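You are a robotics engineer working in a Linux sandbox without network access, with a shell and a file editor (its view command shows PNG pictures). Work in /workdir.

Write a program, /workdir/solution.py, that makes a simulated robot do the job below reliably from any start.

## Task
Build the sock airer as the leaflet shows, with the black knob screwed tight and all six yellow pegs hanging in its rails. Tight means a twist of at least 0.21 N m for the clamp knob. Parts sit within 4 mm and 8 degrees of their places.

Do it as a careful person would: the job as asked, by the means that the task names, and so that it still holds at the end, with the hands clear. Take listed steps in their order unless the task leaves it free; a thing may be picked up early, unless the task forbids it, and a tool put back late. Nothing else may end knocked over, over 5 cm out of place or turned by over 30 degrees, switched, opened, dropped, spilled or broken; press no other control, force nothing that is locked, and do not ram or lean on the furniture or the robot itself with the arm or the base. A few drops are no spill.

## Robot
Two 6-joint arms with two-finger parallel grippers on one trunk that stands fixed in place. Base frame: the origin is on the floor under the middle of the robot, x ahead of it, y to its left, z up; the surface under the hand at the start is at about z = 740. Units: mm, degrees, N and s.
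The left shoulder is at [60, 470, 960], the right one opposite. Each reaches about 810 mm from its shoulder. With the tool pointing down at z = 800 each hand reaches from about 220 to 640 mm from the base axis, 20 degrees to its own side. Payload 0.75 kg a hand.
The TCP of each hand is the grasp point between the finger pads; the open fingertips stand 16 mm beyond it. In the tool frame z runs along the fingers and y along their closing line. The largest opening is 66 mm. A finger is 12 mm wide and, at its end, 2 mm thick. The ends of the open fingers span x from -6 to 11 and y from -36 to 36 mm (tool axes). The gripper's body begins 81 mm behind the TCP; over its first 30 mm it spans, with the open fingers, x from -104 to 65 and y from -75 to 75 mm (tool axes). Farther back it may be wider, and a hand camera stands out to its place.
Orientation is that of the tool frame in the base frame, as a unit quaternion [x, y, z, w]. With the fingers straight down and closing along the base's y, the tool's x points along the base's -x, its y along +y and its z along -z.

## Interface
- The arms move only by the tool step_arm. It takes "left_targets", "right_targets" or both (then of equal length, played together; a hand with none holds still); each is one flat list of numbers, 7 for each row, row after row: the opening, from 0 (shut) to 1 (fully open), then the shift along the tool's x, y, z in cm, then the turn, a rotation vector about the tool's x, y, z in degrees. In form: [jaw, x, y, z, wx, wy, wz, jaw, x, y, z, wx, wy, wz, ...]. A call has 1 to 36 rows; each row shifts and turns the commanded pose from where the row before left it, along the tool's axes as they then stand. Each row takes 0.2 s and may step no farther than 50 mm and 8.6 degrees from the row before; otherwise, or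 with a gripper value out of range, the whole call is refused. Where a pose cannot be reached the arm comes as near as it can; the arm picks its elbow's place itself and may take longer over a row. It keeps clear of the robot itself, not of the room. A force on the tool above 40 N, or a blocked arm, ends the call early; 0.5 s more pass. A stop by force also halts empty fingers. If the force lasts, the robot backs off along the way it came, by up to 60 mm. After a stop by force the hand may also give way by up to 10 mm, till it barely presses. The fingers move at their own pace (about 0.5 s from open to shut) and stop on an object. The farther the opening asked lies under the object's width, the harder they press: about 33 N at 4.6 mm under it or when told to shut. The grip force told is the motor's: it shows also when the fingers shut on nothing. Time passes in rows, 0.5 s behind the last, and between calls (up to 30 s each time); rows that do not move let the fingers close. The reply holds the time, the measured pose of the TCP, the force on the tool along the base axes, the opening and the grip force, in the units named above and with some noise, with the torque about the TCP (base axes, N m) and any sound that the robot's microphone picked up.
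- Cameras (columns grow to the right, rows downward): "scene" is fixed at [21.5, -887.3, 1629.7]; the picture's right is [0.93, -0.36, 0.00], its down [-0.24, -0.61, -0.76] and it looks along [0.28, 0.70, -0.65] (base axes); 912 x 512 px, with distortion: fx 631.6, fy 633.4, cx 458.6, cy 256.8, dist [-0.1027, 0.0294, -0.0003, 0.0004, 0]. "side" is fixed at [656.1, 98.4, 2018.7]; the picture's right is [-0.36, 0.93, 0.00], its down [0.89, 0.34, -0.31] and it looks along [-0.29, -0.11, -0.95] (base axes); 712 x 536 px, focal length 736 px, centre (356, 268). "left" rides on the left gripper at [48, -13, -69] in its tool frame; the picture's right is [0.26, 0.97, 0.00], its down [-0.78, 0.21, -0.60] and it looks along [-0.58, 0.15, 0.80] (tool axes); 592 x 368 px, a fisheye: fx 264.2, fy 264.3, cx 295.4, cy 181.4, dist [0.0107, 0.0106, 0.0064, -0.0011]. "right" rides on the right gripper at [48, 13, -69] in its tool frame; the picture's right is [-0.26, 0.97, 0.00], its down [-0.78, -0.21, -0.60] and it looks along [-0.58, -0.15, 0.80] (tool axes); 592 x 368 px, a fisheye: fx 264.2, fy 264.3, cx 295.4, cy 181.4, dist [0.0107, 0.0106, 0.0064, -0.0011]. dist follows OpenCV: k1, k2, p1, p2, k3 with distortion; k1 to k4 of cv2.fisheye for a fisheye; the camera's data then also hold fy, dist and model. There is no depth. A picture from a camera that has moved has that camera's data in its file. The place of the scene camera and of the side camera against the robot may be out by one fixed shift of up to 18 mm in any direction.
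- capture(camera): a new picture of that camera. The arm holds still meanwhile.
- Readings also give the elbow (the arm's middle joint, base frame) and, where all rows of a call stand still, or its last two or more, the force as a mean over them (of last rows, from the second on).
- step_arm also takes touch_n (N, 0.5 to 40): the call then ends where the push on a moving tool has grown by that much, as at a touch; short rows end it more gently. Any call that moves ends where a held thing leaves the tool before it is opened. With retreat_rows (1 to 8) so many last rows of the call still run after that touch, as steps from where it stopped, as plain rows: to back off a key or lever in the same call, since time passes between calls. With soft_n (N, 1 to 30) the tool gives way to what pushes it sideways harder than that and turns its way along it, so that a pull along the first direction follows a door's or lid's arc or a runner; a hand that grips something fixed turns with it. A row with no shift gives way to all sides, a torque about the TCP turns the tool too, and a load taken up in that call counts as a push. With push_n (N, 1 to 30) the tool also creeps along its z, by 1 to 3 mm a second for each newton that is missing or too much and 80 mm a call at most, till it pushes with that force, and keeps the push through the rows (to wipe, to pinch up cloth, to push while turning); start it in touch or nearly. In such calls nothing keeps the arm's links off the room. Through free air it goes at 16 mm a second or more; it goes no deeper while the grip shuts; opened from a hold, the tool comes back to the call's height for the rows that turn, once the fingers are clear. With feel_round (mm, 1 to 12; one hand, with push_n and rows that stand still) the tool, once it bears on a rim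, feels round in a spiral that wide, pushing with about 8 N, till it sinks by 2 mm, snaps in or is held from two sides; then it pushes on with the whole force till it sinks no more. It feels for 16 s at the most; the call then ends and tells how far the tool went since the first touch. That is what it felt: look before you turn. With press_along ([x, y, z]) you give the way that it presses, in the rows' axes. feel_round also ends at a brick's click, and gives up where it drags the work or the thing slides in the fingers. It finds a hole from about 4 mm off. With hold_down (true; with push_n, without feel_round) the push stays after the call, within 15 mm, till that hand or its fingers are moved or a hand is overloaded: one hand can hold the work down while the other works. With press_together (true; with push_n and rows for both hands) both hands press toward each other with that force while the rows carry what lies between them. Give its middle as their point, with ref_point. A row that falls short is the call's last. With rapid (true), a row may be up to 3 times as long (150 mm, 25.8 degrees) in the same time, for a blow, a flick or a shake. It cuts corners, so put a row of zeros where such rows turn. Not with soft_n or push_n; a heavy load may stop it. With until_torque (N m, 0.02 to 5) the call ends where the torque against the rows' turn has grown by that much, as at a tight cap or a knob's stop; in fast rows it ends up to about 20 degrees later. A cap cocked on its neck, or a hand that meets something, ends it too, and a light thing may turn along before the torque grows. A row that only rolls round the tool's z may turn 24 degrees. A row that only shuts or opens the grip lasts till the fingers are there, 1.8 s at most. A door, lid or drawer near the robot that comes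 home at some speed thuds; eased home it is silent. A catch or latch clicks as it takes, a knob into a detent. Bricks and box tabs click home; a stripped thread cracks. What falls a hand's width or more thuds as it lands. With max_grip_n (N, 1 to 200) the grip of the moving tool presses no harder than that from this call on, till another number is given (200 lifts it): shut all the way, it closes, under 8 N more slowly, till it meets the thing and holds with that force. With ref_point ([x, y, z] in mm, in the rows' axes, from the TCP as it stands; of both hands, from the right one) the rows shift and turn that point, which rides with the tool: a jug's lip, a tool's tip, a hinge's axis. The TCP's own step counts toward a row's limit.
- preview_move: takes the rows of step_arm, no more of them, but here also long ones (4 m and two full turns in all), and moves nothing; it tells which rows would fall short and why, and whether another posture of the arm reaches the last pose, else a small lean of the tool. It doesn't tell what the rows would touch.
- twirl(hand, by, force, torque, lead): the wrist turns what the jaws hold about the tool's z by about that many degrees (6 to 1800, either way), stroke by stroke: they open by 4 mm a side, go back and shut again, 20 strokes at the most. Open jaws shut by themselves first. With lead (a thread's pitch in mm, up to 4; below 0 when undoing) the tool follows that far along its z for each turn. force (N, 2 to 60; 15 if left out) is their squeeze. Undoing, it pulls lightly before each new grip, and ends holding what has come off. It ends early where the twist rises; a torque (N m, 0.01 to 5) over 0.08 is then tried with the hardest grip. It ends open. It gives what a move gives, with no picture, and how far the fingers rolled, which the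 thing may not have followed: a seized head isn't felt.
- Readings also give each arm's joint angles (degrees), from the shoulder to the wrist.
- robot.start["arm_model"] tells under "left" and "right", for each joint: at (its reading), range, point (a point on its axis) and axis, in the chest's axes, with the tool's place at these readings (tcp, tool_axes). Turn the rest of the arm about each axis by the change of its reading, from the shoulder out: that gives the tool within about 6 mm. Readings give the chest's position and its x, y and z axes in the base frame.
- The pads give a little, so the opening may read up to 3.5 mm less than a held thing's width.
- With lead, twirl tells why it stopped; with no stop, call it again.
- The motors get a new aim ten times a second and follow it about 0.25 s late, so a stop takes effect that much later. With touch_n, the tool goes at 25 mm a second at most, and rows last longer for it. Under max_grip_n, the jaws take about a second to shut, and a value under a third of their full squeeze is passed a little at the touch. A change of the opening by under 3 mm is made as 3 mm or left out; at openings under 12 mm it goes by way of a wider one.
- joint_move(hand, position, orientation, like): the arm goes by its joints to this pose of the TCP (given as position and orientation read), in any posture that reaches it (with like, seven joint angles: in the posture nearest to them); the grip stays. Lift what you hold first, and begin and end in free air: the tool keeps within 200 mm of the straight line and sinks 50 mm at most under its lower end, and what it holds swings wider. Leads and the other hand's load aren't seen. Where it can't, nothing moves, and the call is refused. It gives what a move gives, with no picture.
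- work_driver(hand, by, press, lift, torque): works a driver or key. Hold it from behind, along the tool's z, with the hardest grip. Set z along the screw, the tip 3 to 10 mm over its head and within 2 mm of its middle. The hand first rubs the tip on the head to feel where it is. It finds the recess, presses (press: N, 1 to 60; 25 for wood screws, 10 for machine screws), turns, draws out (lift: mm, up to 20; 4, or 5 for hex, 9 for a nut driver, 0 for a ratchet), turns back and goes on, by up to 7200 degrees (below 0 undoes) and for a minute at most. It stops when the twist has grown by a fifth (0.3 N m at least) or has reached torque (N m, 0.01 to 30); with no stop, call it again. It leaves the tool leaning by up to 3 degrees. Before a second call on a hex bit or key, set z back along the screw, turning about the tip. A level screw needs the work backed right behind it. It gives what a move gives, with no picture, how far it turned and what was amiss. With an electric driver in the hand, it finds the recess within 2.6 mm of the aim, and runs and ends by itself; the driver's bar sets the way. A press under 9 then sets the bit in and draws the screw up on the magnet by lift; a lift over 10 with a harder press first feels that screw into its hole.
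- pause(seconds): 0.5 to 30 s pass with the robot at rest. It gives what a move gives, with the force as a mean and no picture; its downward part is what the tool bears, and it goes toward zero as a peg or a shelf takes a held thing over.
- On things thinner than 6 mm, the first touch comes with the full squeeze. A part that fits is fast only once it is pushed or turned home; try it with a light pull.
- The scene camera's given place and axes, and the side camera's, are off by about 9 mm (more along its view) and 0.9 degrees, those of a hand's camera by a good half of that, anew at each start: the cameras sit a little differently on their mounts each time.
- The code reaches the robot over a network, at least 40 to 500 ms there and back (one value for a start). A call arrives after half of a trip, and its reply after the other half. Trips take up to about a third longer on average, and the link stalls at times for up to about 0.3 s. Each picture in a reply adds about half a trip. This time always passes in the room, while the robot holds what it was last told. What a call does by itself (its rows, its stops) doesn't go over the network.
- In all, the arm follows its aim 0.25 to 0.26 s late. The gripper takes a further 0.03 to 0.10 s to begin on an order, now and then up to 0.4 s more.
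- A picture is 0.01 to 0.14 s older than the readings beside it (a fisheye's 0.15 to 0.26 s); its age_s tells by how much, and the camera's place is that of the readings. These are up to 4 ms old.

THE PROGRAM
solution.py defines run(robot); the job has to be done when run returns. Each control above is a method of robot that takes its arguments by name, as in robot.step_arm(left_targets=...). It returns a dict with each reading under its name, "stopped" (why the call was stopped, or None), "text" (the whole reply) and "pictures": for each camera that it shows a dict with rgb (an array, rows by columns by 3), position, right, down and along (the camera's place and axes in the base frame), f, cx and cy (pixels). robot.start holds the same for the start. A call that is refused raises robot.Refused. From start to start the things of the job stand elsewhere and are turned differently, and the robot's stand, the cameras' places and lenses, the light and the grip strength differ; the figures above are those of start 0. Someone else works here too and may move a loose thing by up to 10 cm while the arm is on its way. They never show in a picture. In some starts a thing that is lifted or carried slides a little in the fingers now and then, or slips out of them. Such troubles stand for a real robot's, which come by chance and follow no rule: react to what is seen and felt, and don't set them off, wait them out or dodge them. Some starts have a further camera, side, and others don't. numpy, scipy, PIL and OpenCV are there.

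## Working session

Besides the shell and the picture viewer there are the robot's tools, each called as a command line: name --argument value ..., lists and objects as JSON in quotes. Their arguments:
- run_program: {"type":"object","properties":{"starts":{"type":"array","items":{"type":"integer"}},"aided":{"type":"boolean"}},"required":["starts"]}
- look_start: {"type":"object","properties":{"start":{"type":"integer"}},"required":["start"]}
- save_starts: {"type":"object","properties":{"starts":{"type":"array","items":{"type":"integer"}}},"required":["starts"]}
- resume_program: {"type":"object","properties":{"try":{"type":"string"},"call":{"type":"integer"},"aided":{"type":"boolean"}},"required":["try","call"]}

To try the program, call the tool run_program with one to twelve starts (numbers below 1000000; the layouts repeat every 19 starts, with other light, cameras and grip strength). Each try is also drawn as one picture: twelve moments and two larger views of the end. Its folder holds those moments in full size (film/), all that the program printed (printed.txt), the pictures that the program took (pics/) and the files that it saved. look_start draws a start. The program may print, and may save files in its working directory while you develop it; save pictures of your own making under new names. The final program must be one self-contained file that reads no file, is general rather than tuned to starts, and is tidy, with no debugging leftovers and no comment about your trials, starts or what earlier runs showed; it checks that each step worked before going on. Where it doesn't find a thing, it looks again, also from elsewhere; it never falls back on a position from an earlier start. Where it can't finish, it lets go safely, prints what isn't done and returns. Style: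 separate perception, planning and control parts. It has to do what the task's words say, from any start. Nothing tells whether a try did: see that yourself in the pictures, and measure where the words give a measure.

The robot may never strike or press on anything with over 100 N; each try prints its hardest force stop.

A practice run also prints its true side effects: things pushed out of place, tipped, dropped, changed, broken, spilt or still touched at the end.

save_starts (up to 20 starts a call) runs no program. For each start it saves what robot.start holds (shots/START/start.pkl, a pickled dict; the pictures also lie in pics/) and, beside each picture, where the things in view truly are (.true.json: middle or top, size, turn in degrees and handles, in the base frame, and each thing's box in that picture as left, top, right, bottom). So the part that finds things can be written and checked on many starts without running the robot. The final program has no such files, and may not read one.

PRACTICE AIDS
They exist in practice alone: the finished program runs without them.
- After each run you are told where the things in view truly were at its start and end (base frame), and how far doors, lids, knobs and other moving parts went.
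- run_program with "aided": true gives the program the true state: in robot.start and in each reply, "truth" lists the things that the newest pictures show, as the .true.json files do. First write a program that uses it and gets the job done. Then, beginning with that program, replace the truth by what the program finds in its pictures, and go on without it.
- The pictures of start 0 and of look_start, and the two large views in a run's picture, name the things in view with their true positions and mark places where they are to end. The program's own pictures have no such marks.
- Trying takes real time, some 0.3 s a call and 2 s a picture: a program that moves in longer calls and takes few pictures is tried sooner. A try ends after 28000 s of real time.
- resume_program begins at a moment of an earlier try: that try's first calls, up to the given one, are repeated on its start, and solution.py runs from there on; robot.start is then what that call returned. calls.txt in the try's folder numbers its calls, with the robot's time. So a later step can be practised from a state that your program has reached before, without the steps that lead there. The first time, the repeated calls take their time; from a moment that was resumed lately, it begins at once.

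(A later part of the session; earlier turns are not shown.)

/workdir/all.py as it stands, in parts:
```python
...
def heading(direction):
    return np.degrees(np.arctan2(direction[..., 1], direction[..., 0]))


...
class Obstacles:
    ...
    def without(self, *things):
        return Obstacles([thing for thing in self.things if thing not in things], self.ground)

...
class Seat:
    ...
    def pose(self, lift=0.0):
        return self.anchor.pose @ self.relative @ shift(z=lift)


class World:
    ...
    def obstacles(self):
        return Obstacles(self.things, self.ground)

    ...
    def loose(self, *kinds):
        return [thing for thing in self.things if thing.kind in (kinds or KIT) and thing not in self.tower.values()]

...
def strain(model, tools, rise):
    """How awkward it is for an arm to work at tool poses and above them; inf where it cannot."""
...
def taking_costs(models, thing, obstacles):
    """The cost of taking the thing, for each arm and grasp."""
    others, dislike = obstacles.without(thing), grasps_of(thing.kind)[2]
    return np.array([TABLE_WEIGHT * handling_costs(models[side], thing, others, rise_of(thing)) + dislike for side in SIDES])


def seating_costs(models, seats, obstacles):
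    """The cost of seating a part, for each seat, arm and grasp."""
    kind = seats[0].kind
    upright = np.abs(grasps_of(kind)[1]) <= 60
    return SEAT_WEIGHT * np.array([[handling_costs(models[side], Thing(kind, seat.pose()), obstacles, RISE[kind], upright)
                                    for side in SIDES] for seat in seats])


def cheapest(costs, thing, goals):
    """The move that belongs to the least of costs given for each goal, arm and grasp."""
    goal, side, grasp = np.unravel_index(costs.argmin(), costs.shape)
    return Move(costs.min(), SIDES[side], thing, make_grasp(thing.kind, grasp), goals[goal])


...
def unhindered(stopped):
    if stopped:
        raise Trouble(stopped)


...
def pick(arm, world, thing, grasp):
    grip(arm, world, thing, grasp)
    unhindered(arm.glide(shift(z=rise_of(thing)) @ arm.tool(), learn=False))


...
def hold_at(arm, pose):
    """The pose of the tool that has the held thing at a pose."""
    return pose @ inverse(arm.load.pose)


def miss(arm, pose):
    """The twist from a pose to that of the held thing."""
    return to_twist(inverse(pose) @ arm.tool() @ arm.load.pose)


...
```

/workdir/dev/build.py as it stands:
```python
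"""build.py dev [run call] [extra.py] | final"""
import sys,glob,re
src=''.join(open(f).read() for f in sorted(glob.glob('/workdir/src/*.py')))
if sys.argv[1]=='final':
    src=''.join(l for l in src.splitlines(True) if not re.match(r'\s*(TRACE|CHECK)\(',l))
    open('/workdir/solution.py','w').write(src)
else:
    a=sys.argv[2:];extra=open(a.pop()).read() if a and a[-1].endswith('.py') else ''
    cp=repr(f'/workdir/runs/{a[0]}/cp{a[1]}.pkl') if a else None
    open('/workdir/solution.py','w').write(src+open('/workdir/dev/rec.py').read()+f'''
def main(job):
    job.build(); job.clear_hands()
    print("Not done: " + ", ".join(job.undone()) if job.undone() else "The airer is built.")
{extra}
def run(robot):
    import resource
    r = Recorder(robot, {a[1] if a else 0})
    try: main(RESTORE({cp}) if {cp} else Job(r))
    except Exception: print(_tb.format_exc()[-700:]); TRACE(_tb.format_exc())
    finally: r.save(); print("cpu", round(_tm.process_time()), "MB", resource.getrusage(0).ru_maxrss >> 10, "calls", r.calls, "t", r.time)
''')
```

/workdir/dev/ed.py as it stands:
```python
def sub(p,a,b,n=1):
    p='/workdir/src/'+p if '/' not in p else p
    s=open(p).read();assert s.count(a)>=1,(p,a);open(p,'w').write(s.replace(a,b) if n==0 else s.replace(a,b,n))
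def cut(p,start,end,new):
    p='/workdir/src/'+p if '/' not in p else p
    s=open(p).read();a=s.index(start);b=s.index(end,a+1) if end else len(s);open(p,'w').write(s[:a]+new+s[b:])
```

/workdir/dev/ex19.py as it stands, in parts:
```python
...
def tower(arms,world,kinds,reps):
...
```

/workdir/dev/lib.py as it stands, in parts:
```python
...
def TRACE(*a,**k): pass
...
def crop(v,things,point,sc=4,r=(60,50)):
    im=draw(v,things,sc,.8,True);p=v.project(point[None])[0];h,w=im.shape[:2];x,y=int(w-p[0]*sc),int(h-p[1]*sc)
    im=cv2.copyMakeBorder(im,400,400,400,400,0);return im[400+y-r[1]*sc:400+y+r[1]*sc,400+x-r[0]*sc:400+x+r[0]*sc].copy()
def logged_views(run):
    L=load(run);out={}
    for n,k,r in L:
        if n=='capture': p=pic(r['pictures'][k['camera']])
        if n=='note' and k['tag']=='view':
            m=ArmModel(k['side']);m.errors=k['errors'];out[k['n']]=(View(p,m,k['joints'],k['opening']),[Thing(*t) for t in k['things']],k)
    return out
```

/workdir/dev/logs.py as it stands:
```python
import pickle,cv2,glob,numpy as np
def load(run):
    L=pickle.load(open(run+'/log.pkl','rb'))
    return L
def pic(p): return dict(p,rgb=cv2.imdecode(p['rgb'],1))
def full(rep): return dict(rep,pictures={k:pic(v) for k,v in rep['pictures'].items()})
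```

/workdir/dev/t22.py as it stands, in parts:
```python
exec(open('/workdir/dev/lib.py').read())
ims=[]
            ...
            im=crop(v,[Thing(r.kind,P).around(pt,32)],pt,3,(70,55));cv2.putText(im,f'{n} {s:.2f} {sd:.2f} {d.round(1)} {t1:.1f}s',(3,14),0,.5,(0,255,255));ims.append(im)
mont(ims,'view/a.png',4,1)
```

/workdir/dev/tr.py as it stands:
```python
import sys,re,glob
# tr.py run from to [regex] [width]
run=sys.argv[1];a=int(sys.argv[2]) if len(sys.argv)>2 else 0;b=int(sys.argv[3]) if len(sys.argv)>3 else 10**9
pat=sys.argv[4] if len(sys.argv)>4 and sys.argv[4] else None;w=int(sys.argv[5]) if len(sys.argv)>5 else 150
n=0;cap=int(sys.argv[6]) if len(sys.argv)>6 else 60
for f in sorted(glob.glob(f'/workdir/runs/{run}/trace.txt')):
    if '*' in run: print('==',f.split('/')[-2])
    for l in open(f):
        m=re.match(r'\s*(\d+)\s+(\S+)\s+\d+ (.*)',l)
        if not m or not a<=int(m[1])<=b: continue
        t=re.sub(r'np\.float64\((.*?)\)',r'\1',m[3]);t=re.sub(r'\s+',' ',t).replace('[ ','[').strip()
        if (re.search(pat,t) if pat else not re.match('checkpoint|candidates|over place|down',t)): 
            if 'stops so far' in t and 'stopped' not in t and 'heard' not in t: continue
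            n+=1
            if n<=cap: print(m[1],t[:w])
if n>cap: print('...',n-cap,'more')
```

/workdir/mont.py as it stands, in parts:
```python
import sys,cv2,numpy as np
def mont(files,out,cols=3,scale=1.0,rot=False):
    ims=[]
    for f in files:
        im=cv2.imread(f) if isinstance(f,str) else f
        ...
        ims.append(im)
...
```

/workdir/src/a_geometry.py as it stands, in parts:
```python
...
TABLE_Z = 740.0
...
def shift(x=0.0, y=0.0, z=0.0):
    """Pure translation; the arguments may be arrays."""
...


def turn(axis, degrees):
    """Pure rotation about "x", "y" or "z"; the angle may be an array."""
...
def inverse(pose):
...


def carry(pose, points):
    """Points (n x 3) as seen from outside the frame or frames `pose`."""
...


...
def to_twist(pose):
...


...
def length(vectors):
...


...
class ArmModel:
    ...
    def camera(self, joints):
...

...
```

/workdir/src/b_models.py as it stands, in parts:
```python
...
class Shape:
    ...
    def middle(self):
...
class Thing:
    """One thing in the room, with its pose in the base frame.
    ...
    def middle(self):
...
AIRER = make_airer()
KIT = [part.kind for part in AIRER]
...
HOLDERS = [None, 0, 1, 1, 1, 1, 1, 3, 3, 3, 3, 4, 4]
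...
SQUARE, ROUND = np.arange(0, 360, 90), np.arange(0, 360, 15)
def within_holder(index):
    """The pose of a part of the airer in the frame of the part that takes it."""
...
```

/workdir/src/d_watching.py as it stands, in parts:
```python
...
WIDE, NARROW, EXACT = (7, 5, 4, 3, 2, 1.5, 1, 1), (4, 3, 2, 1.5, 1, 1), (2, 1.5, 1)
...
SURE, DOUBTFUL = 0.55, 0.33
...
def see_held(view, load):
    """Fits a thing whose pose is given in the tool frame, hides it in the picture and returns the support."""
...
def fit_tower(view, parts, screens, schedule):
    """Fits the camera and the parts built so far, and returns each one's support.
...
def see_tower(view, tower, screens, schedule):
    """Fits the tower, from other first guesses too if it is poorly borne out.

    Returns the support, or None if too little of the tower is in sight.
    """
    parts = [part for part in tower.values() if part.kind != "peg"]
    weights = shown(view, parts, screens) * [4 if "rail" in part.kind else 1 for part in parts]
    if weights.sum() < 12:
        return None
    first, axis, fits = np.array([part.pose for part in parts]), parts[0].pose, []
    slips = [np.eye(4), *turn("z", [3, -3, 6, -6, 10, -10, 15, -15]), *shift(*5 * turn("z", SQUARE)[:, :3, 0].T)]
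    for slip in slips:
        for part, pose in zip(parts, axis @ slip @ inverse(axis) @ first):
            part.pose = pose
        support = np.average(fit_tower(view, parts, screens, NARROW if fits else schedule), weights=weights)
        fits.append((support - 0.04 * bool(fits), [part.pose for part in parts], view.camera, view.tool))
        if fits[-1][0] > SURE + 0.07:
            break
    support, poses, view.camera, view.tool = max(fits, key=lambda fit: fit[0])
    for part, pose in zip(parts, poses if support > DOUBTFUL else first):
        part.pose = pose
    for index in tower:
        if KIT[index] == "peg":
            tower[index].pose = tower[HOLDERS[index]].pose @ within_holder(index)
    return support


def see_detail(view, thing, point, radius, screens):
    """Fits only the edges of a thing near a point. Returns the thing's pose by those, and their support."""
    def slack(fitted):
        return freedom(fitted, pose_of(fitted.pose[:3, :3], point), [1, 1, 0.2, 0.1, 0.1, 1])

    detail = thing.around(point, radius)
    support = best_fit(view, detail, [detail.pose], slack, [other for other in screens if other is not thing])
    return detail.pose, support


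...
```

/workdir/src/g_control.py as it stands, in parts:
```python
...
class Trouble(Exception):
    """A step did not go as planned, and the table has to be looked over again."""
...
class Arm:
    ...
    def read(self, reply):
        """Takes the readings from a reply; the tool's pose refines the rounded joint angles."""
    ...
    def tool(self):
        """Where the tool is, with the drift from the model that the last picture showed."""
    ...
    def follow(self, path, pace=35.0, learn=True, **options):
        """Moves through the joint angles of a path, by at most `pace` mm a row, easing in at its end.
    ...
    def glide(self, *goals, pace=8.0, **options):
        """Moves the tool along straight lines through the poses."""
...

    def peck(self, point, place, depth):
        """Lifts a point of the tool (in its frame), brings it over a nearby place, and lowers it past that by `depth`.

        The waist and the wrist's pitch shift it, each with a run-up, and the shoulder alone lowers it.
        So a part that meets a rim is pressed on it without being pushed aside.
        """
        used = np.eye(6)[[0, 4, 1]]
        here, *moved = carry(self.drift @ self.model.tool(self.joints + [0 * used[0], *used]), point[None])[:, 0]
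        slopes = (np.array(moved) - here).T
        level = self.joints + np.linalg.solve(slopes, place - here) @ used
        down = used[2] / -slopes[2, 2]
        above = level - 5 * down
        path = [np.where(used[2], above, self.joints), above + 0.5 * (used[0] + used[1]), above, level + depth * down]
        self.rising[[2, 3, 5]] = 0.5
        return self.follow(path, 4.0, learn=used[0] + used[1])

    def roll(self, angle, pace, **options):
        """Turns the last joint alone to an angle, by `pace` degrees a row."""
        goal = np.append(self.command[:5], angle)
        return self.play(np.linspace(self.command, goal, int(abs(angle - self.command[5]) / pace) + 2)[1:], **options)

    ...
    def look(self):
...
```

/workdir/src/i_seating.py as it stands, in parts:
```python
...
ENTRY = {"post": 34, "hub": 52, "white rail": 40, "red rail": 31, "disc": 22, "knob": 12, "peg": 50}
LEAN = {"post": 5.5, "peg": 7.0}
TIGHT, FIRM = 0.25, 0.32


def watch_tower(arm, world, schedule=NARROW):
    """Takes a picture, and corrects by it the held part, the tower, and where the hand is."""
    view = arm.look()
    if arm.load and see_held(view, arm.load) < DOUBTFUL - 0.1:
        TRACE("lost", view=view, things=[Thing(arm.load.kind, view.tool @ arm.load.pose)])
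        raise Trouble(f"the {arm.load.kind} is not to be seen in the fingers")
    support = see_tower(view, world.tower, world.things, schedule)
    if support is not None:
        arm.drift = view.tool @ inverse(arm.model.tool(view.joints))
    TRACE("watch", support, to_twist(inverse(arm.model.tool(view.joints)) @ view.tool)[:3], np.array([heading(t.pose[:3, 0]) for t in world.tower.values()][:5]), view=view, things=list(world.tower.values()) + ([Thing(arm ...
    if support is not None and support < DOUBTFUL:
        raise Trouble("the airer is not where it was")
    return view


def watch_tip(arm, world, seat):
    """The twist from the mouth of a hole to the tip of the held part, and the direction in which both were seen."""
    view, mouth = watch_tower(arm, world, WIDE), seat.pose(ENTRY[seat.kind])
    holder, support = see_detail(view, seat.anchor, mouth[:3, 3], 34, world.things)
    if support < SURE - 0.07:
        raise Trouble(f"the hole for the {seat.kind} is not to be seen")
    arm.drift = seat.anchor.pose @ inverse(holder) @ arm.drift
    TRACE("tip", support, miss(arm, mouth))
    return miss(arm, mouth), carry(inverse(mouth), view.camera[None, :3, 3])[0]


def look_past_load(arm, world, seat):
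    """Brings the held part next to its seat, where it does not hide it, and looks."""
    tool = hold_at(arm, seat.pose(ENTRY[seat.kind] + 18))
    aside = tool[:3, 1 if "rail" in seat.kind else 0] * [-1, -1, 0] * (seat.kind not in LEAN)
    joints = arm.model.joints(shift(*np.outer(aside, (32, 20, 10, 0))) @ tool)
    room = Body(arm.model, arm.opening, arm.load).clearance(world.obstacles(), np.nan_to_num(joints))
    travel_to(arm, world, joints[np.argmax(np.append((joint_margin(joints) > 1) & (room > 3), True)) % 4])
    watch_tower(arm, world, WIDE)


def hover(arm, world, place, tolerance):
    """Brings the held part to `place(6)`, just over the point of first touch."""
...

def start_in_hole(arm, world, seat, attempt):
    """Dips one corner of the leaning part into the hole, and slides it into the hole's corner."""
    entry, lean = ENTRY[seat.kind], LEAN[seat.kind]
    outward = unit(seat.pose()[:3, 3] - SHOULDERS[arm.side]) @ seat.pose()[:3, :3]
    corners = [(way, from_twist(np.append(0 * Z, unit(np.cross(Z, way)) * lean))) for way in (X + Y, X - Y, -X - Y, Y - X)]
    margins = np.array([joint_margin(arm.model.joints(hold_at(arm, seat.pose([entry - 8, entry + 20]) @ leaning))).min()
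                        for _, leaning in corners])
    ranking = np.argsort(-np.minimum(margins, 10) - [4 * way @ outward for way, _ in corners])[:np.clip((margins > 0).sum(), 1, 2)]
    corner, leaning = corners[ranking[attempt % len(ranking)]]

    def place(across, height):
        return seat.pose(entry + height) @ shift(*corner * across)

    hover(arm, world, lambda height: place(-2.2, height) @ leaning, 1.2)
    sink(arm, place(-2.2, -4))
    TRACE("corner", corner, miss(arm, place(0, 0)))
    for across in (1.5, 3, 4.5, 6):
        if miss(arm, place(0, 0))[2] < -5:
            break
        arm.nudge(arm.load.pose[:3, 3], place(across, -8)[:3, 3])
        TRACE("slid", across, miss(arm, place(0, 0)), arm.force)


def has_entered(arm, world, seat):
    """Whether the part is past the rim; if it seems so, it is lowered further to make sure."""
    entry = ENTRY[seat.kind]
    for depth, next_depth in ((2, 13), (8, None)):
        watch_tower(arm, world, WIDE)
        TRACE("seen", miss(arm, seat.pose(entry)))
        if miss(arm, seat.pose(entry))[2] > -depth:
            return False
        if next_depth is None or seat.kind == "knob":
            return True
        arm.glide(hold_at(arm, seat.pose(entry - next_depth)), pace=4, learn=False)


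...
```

```bash
cd /workdir; python dev/tr.py 025_start2 477 600 'hover|pecked|tip|RESULT|says|load' 100 64
```

```text
479 load peg 0.60 [-0.05 0.03 -1.63 -1.4 -0.19 -0.1 ]
481 load peg 0.60 [-0.07 -0.28 -0. -0.47 0. -0.1 ]
481 hover [-0.11 -0.05 0.29 -0.78 -0.26 0.18]
482 load peg 0.68 [0.15 -0.2 -0.22 -0.28 -0.12 -0.16]
482 tip 0.78 [0.03 0.13 6.38 -1. -0.12 0.27]
483 pecked [-0.67 1.29 0.33] [-2.8 4.5 6.3]
484 load peg 0.73 [0.06 -0.06 -0.03 -0.11 -0.06 -0.04]
484 tip 0.77 [-1.01 0.39 0.2 -0.91 -0.67 0.15]
485 pecked [-0.2 0.75 -2.8 ] [-1.2 1.7 1.6]
486 load peg 0.70 [-0.16 0.09 0.71 -0.01 -0.03 -0.12]
486 tip 0.79 [-0.14 0.1 -3.46 -1.11 -1.09 -0.18]
486 RESULT pecks 12 1 [-58. 11. 88. -5. 82. -19.] [-2.27 0.08 0.52]
489 load peg 0.66 [-0.01 -0.01 -0.27 0.1 0.04 0.02]
491 load peg 0.64 [0.05 -0.06 -0.2 0.08 0.29 0.07]
491 hover [1.89 -1.7 -0.11 0.19 -0.46 -0.2 ]
493 load peg 0.67 [0.05 -0.01 -0.12 -0.09 -0.25 0.02]
493 hover [0.48 0.62 0.04 -0.24 -0.1 0.16]
494 load peg 0.68 [0.01 -0.01 -0. -0.04 -0.03 0.06]
494 tip 0.81 [0.52 0.66 6.09 -0.3 -0.11 0.08]
495 pecked [0.26 1.48 0.02] [-4.4 6.4 5.9]
496 load peg 0.66 [-0.03 0.01 -0.07 0.05 0.11 0.05]
496 tip 0.78 [-0.64 0.09 0.02 -0.08 -0.98 -0.02]
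497 pecked [0.03 0.8 -3.35] [-2.6 2.5 0.6]
498 load peg 0.68 [0.01 0.02 0.08 -0.09 -0.42 -0.05]
498 tip 0.79 [0.12 -0.3 -3.22 -0.57 -0.91 -1.29]
498 RESULT pecks 12 1 [-58. 10. 88. -6. 81. -20.] [-2.25 0.33 0.35]
501 load peg 0.72 [0.26 -0.28 -0.71 0.36 0.47 -0.28]
503 load peg 0.67 [0.04 0.08 -0.18 0.47 1.01 0.18]
503 hover [0.83 0.37 -0.1 0.25 -1.21 0.02]
504 load peg 0.76 [0.08 0.05 -0.12 0.12 -0.62 0.09]
504 RESULT pecks 8 the hole for [-62. 29. 58. -3. 91. -115.] [-1.3 -0.53 0.34]
507 load peg 0.73 [0.04 -0.07 -0.17 -0.14 -0.4 -0.07]
509 load peg 0.75 [-0.12 0.11 0.18 0.02 0.02 0.18]
509 hover [-1.29 0.91 -1.49 -0.12 0.33 -0.21]
511 load peg 0.73 [0.2 -0.22 -0.17 0.16 1.14 -0.07]
511 hover [0.37 0.47 -0.29 -0.09 -1.33 0.35]
512 load peg 0.78 [-0.08 0.12 0.05 -0.01 -0.85 0.13]
512 tip 0.49 [0.48 -0.38 5.47 0. -0.46 0.1 ]
513 pecked [3.19 1.72 1.03] [-4.6 5.7 2.3]
514 load peg 0.78 [-0.13 0.04 0.13 -0.4 -0.36 -0.07]
514 tip 0.71 [0.41 2.44 1.75 -0.74 -1.06 0.72]
515 pecked [0.11 -0.13 -4.95] [-3.1 7.3 -0.3]
516 load peg 0.82 [-0.08 0.08 0.06 -0.09 -0.61 -0.13]
516 RESULT pecks 8 the hole for [-62. 31. 57. -3. 92. -115.] [-1.76 0.53 0.4 ]
519 load peg 0.73 [-0.18 0.1 1.3 0.54 1.61 -0.02]
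521 load peg 0.77 [-0.35 0.29 0.54 0.16 -0.63 -0.06]
521 hover [-1.61 -2.22 0.1 0.08 0.92 0.19]
523 load peg 0.78 [-0.1 0.09 0.19 -0.09 0.01 -0.04]
523 hover [-1.84 -0.28 -0.91 -0.12 0.03 0.08]
524 hover [-0.92 1.57 0.08 -0.06 0.2 0.13]
525 hover [0.19 -0.17 0.34 0.09 0.17 0.22]
526 load peg 0.78 [-0.01 0.02 0.06 0.19 0.12 -0.05]
526 tip 0.76 [1.6 0.22 6.26 0.38 -0.02 -0.22]
527 pecked [-0.86 2.55 0.09] [-2.4 6.6 4.6]
528 load peg 0.72 [0.74 -0.4 0.89 -0.03 -0.65 -0.01]
528 tip 0.73 [0.88 1.81 -0.21 -0.02 1.07 0.52]
529 pecked [0.07 -0.06 -0.51] [-2.7 4.4 4.8]
530 load peg 0.75 [-0.01 -0.05 -0.02 -0.12 0.01 0.07]
530 tip 0.66 [2.44 0.2 0.27 -0.13 1.69 0.69]
531 pecked [0.98 -1.2 -4.07] [-2.6 3.2 0.8]
532 load peg 0.78 [0.05 -0.01 -0.1 -0.05 -0.46 -0.06]
532 tip 0.70 [-2.76 -1.06 0.57 -1.28 1.63 0.59]
533 pecked [-0.63 0.37 3.75] [-1. 3.3 7.1]
534 load peg 0.74 [0. -0.03 -0.07 0.16 0.32 0.04]
... 7 more
```

```bash
cd /workdir; python dev/tr.py 025_start2 501 600 'watch|RESULT|says' 110 64 | cut -c1-120; python dev/tr.py 025_start2 534 600 'pecked|tip' 100;
cat > dev/t23.py <<'E'
exec(open('/workdir/dev/lib.py').read())
ims=[];ns=[int(a) for a in sys.argv[2:]]
for n,(v,th,k) in logged_views('runs/'+sys.argv[1]).items():
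    if n in ns:
        v.camera,v.tool=k['camera'],k['tool'];pt=th[-1].pose[:3,3]
        im=crop(v,th,pt,3,(70,55));cv2.putText(im,f'{n} c{k["call"]}',(3,14),0,.5,(0,255,255));ims.append(im)
mont(ims,'view/a.png',4,1)
E
export OMP_NUM_THREADS=1; rm view/a.png; python dev/t23.py 025_start2 6 7 15 19 20 21 25 26 27 28 29 30
```

```text
501 watch 0.73 [-0.13 -0.14 0.54] [53.87 53.09 53.53 52.31 142.63] [v014]
503 watch 0.67 [-0.39 -0.24 1.03] [53.84 53.06 53.5 52.21 142.66] [v015]
504 watch 0.68 [0.27 0.04 1.15] [53.88 53.1 53.54 52.23 142.73] [v016]
504 RESULT pecks 8 the hole for [-62. 29. 58. -3. 91. -115.] [-1.3 -0.53 0.34]
507 watch 0.71 [0.33 -0.06 1.02] [53.84 53.06 53.5 52.27 142.6 ] [v017]
509 watch 0.69 [0.09 -0.08 1.03] [53.77 52.99 53.43 52.19 142.52] [v018]
511 watch 0.66 [-0.12 0.01 1.17] [53.85 53.06 53.51 52.23 142.66] [v019]
512 watch 0.64 [0.51 -0.09 1.23] [53.91 53.13 53.58 52.33 142.7 ] [v020]
514 watch 0.72 [0.15 0.05 1.08] [53.78 52.94 53.38 51.98 142.55] [v021]
516 watch 0.67 [0.36 -0.09 0.96] [53.47 52.77 53.22 51.95 142.35] [v022]
516 RESULT pecks 8 the hole for [-62. 31. 57. -3. 92. -115.] [-1.76 0.53 0.4 ]
519 watch 0.77 [-0.18 0.35 1.9 ] [53.41 52.72 52.9 52. 142.46] [v023]
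521 watch 0.79 [-0.13 0.22 2.12] [53.23 52.54 52.51 51.85 142.42] [v024]
523 watch 0.79 [-0.66 -0.1 2.25] [53.15 52.46 52.42 51.64 142.44] [v025]
526 watch 0.76 [0.31 -0.08 2.43] [53.37 52.68 52.64 52.05 142.53] [v026]
528 watch 0.80 [0.84 0.33 2.52] [52.93 52.24 52.21 51.49 142.12] [v027]
530 watch 0.76 [1.29 -0.44 3.07] [53.15 52.46 52.42 51.65 142.46] [v028]
532 watch 0.58 [2.08 0.03 1.09] [53.14 52.45 52.41 51.78 142.32] [v029]
534 watch 0.34 [1.22 0.68 0.03] [52.03 51.33 51.29 51.11 140.57] [v030]
536 watch 0.42 [0.01 0.32 -0.02] [52.67 51.96 51.92 51.92 141.37] [v031]
538 watch 0.66 [0.14 3.02 -0.18] [52.23 51.47 51.44 51.39 141.51] [v032]
534 tip 0.72 [0.56 3.48 11.06 -0.08 1.57 0.53]
535 pecked [0.37 0.66 -0.12] [-5.5 8. 6.5]
536 tip 0.81 [3.4 -2.25 17.11 -0.1 1.91 -0.63]
537 pecked [-2.2 0.78 -0.25] [-8. 11.7 14.1]
538 tip 0.70 [5.5 -3.43 8.97 0.31 1.8 -0.38]
```

View /workdir/view/a.png

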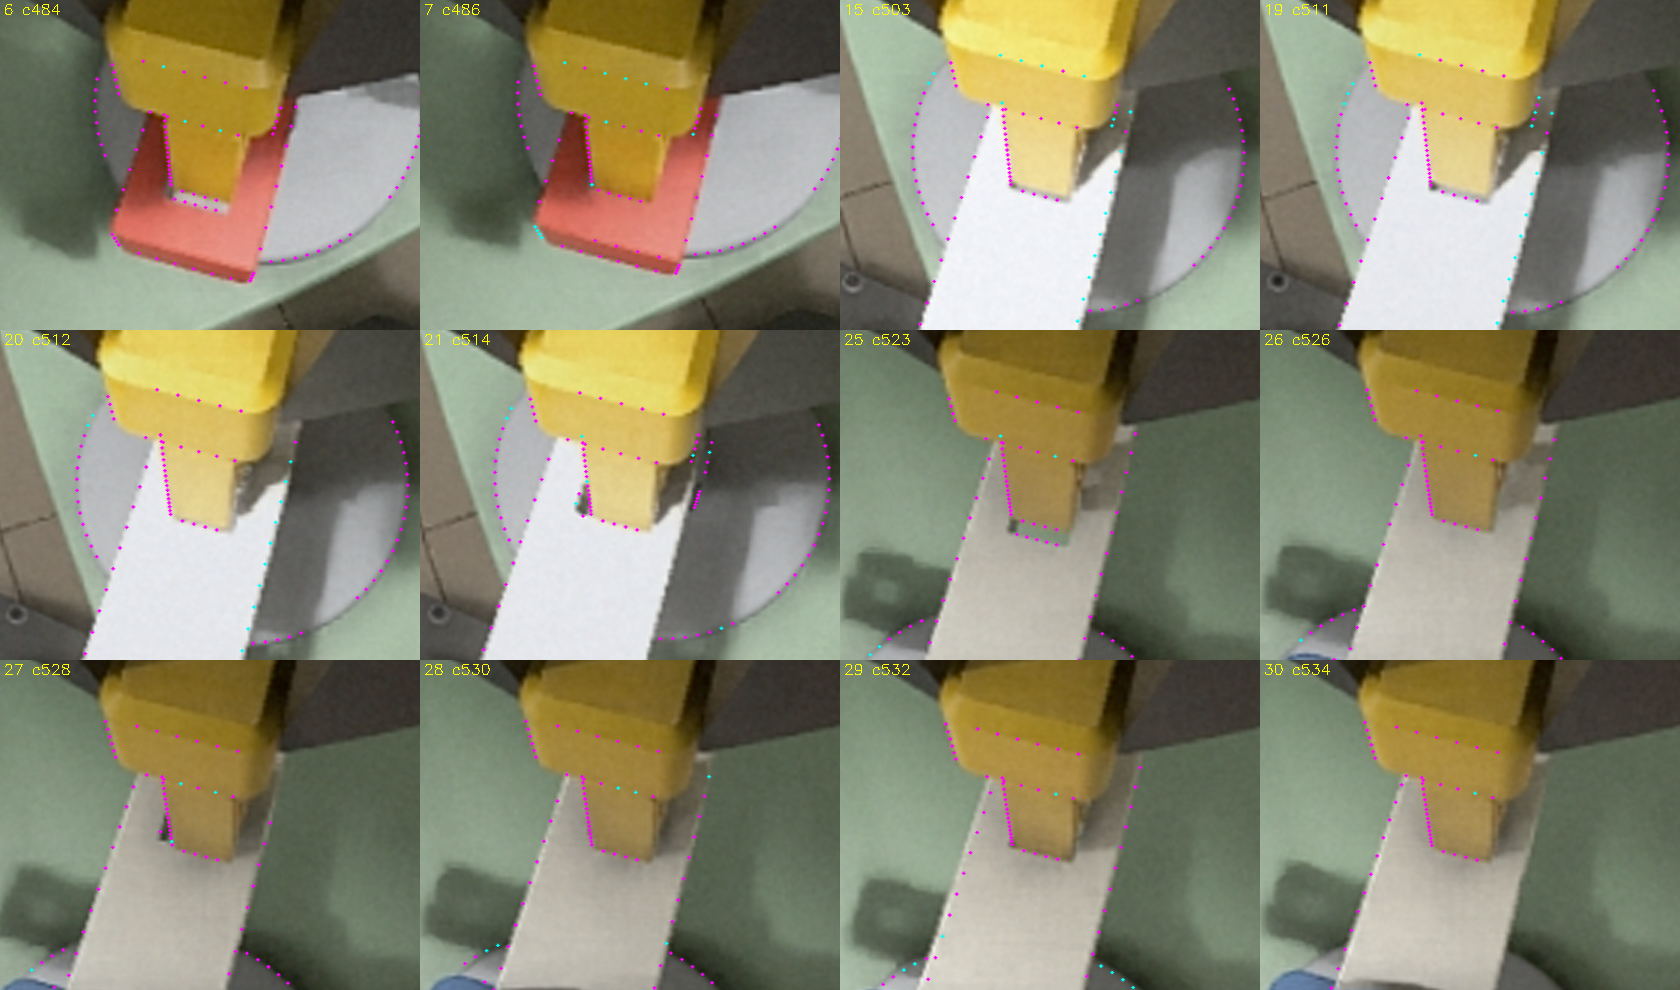

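```bash
cd /workdir; python - <<'E'
exec(open('dev/ed.py').read())
cut('g_control.py','    def peck(','    def roll(','''    def swing_to(self, point, place):
        """Joint angles that bring a point of the tool to a nearby place by waist, wrist pitch and shoulder alone.

        Also returns the turn of the shoulder that lowers the point by one millimetre there.
        """
        used, joints = np.eye(6)[[0, 4, 1]], self.joints
        for _ in range(3):
            here, *moved = carry(self.drift @ self.model.tool(joints + [0 * used[0], *used]), point[None])[:, 0]
            slopes = (np.array(moved) - here).T
            joints = joints + np.linalg.solve(slopes, place - here) @ used
        return joints, used[2] / -slopes[2, 2]

    def line_up(self, point, place, height):
        """Brings a point of the tool to a height from where the shoulder alone can lower it on a place."""
        level, down = self.swing_to(point, place)
        sideways, above = np.array([1, 0, 0, 0, 1, 0]), level - (height + 3) * down
        self.rising[[2, 3, 5]] = 0.5
        path = [np.where(down, above, self.joints), above + 0.5 * sideways, above, level - height * down]
        return self.follow(path, 7.0, learn=sideways)

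    def dip(self, point, z):
        """Lowers a point of the tool to a height by the shoulder alone, so that on a rim it is not pushed aside."""
        here = carry(self.tool(), point[None])[0]
        self.rising[[0, 2, 3, 4, 5]] = 0.5
        return self.follow([self.joints + (here[2] - z) * self.swing_to(point, here)[1]], 4.0, learn=False)

''')
cut('d_watching.py','    first, axis, fits =','def see_detail','''    axis, fits = parts[0].pose, []
    first = np.array([shift(*axis[:2, 3], TABLE_Z + AIRER[index].pose[2, 3]) @ turn("z", heading(part.pose[:3, 0]))
                      for index, part in tower.items() if part in parts])
    slips = [np.eye(4), *turn("z", np.outer(range(3, 25, 3), [1, -1]).ravel()), *shift(*5 * turn("z", SQUARE)[:, :3, 0].T)]
    for slip in slips:
        for part, pose in zip(parts, axis @ slip @ inverse(axis) @ first):
            part.pose = pose
        support = np.average(fit_tower(view, parts, screens, NARROW if fits else schedule), weights=weights)
        if not fits or support > max(fits[0][0] + 0.06, SURE - 0.05):
            fits.append((support, [part.pose for part in parts], view.camera, view.tool))
        if fits[-1][0] > SURE + 0.03:
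            break
    support, poses, view.camera, view.tool = max(fits, key=lambda fit: fit[0])
    for part, pose in zip(parts, poses if support > DOUBTFUL else first):
        part.pose = pose
    for index in tower:
        if KIT[index] == "peg":
            tower[index].pose = tower[HOLDERS[index]].pose @ within_holder(index)
    return support


''')
cut('i_seating.py','def watch_tip','def look_past_load','''def watch_hole(arm, world, seat):
    """Corrects where the hand is by the edges round a hole alone. Returns the direction of sight, scaled to rise by one."""
    view, mouth = arm.look(), seat.pose(ENTRY[seat.kind])[:3, 3]
    view.camera, view.tool = arm.drift @ view.camera, arm.drift @ view.tool
    height = carry(view.tool, arm.load.pose[None, :3, 3])[0, 2]
    watch_load(arm, view)
    holder, support = see_detail(view, seat.anchor, mouth, 34, world.things)
    if support < DOUBTFUL:
        raise Trouble(f"the hole for the {seat.kind} is not to be seen")
    sight = (view.camera[:3, 3] - mouth) / (view.camera[2, 3] - mouth[2])
    arm.drift = seat.anchor.pose @ inverse(holder) @ arm.drift
    arm.drift = shift(*sight * (height - (arm.tool() @ arm.load.pose)[2, 3])) @ arm.drift
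    TRACE("hole", support, miss(arm, seat.pose(ENTRY[seat.kind])), view=view, things=[Thing(seat.anchor.kind, holder), Thing(arm.load.kind, view.tool @ arm.load.pose)])
    return sight


''')
sub('i_seating.py','''    view = arm.look()
    if arm.load and see_held(view, arm.load) < DOUBTFUL - 0.1:
        TRACE("lost", view=view, things=[Thing(arm.load.kind, view.tool @ arm.load.pose)])
        raise Trouble(f"the {arm.load.kind} is not to be seen in the fingers")
''','''    view = arm.look()
    watch_load(arm, view)
''')
sub('i_seating.py','def watch_tower','''def watch_load(arm, view):
    if arm.load and see_held(view, arm.load) < DOUBTFUL - 0.1:
        TRACE("lost", view=view, things=[Thing(arm.load.kind, view.tool @ arm.load.pose)])
        raise Trouble(f"the {arm.load.kind} is not to be seen in the fingers")


def watch_tower''')
cut('i_seating.py','def start_in_hole','def has_entered','''def start_in_hole(arm, world, seat):
    """Pecks at a hole with the upright part, lining it up by sight each time, till it sinks in.

    A peck that meets the rim tells the true height, which a picture leaves open along its line of sight.
    """
    mouth, pecks = seat.pose(ENTRY[seat.kind]), 0
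    for _ in range(12):
        aim = mouth[:3, 3] + turn("z", 137 * pecks)[:3, 0] * min(0.2 * pecks, 0.8)
        unhindered(arm.line_up(arm.load.pose[:3, 3], aim, LOOKING_HEIGHT))
        sight, tip = watch_hole(arm, world, seat), arm.load.pose[:3, 3]
        level = arm.swing_to(tip, aim)[0]
        landing = carry(arm.drift @ arm.model.tool(np.where([0, 1, 0, 0, 0, 0], level, arm.joints)), tip[None])[0]
        TRACE("landing", (landing - mouth[:3, 3]) @ mouth[:3, :3], (aim - mouth[:3, 3]) @ mouth[:3, :3])
        if length(landing - aim) > 0.9:
            continue
        for depth in (4.5, 7.5):
            arm.dip(tip, mouth[2, 3] - depth)
            height = miss(arm, mouth)[2]
            TRACE("dipped", miss(arm, mouth), arm.force)
            if height > 2.8 - depth:
                break
        else:
            return pecks
        arm.drift, pecks = shift(*-sight * np.clip(height, -2.5, 2.5)) @ arm.drift, pecks + 1
    return None


''')
sub('i_seating.py','TIGHT, FIRM','LOOKING_HEIGHT = 14.0\nTIGHT, FIRM')
E
cat > dev/exC.py <<'E'
def main(job):
    world = job.world; arm = job.arms["left"]; np.random.seed(1)
    watch_tower(arm, world, WIDE)
    peg = min(world.loose("peg"), key=lambda t: length(t.middle()[:2] - [522, 266]))
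    seats = world.seats(12); ob = world.obstacles()
    move = cheapest(seating_costs(job.models, seats, ob.without(peg)) + taking_costs(job.models, peg, ob), peg, seats)
    pick(arm, world, peg, move.grasp); out = []
    for index in (12, 8, 9, 10, 12, 8, 9, 10, 9, 8):
        seat = min(world.seats(index), key=lambda s: strain(arm.model, hold_at(arm, s.pose(30)), 30))
        try:
            look_past_load(arm, world, seat)
            hover(arm, world, lambda h: seat.pose(58 + h), 9)
            k = start_in_hole(arm, world, seat)
        except Trouble as e: k = str(e)[:12]
        tilt = to_twist(arm.grasp.pose @ arm.load.pose)[3:]
        TRACE("RESULT", index, k, arm.joints.round(), tilt); out.append(k)
        arm.glide(shift(z=14 - miss(arm, seat.pose(50))[2]) @ arm.tool(), learn=False)
    print(out)
E
python dev/build.py dev 024_start2 468 dev/exC.py
```

```text
(no output)
```

resume_program --try "024_start2" --call 468

```text
start 2: the program ran to its end; ended at 1457 s after 256 calls; force stops 0; side effects: pa peg3 is still touched; picture: runs/026_start2/film.png
truly, at the start (base frame, mm): airer base middle [467.0, 68.0, 765.0], turned 174.0 degrees; airer post middle [465.0, -212.0, 847.0], turned -110.0 degrees; square hub middle [454.0, -61.0, 746.0], turned 78.0 degrees; white rail middle [453.0, 297.0, 749.0], turned 35.0 degrees; red rail middle [440.0, 180.0, 749.0], turned 1.0 degrees; sock peg middle [525.0, -128.0, 773.0], turned 135.0 degrees; sock peg middle [284.0, -161.0, 773.0], turned -93.0 degrees; sock peg middle [379.0, -248.0, 773.0], turned -54.0 degrees; sock peg middle [287.0, -102.0, 773.0], turned 61.0 degrees; sock peg middle [495.0, -342.0, 773.0], turned 6.0 degrees; sock peg middle [552.0, -44.0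, 773.0], turned 7.0 degrees; round clamp disc middle [329.0, 118.0, 745.0], turned 78.0 degrees; clamp knob middle [343.0, 0.0, 751.0], turned -156.0 degrees; peg block middle [355.0, -145.0, 758.0], turned -90.0 degrees; roller cover middle [410.0, -365.0, 793.0], turned 90.0 degrees; post block middle [465.0, -212.0, 760.0], turned -110.0 degrees
truly, at the end (base frame, mm): airer base middle [328.0, 63.0, 765.0], turned 146.0 degrees; airer post middle [328.0, 63.0, 857.0], turned -35.0 degrees; square hub middle [328.0, 63.0, 912.0], turned -37.0 degrees; white rail middle [327.0, 63.0, 927.0], turned -129.0 degrees; red rail middle [327.0, 63.0, 927.0], turned 142.0 degrees; sock peg middle [447.0, 7.0, 773.0], turned 75.0 degrees; sock peg middle [284.0, -161.0, 773.0], turned -93.0 degrees; sock peg middle [379.0, -248.0, 773.0], turned -54.0 degrees; sock peg middle [286.0, 18.0, 982.0], turned 51.0 degrees; sock peg middle [509.0, 206.0, 748.0], turned -73.0 degrees; sock peg middle [552.0, -44.0, 773.0], turned 7.0 degrees; round clamp disc middle [328.0, 63.0, 941.0], turned 137.0 degrees; clamp knob middle [327.0, 63.0, 957.0], turned 24.0 degrees; spool middle [380.0, -460.0, 781.0], turned 90.0 degrees; peg block middle [355.0, -145.0, 758.0], turned -90.0 degrees; roller cover middle [410.0, -365.0, 793.0], turned 90.0 degrees
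[1, 0, None, None, 3, 0, None, None, None, None]
cpu 12 MB 173 calls 724 t 1457.0
```

```bash
cd /workdir; ls; wc -l src/*.py dev/*.py
```

```text
all.py
dev
mont.py
pics
runs
shots
solution.py
src
start0
view
   170 src/a_geometry.py
   294 src/b_models.py
   258 src/c_vision.py
   265 src/d_finding.py
   138 src/d_watching.py
   167 src/e_planning.py
    52 src/e_world.py
   228 src/f_grasps.py
   172 src/g_control.py
   143 src/h_skills.py
   208 src/i_seating.py
   268 src/j_job.py
    21 dev/build.py
    56 dev/bundle0.py
     6 dev/ed.py
    11 dev/ex10.py
    22 dev/ex12.py
    13 dev/ex13.py
    26 dev/ex14.py
    28 dev/ex15.py
    35 dev/ex16.py
    36 dev/ex17.py
    19 dev/ex18.py
    42 dev/ex19.py
    38 dev/ex2.py
    19 dev/ex20.py
    42 dev/ex3.py
    11 dev/ex4.py
    32 dev/ex6.py
    38 dev/ex8.py
    43 dev/ex9.py
    17 dev/exA.py
    10 dev/exB.py
    18 dev/exC.py
    60 dev/exlib.py
    25 dev/fing0.py
    66 dev/fing1.py
    85 dev/fing2.py
    54 dev/fit0.py
    42 dev/kin0.py
    21 dev/layouts.py
    88 dev/lib.py
     6 dev/logs.py
    64 dev/rec.py
     4 dev/show.py
    44 dev/sim.py
    43 dev/survey_pick.py
    10 dev/t1.py
    14 dev/t10.py
     7 dev/t11.py
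    17 dev/t12.py
    18 dev/t13.py
    14 dev/t14.py
    11 dev/t15.py
    13 dev/t16.py
    10 dev/t17.py
    14 dev/t18.py
    13 dev/t2.py
    14 dev/t20.py
    10 dev/t21.py
    11 dev/t22.py
     7 dev/t23.py
    14 dev/t3.py
    17 dev/t4.py
    14 dev/t5.py
    14 dev/t6.py
    11 dev/t7.py
    12 dev/t8.py
    10 dev/t9.py
    16 dev/tr.py
   123 dev/vis0.py
  3962 total
```

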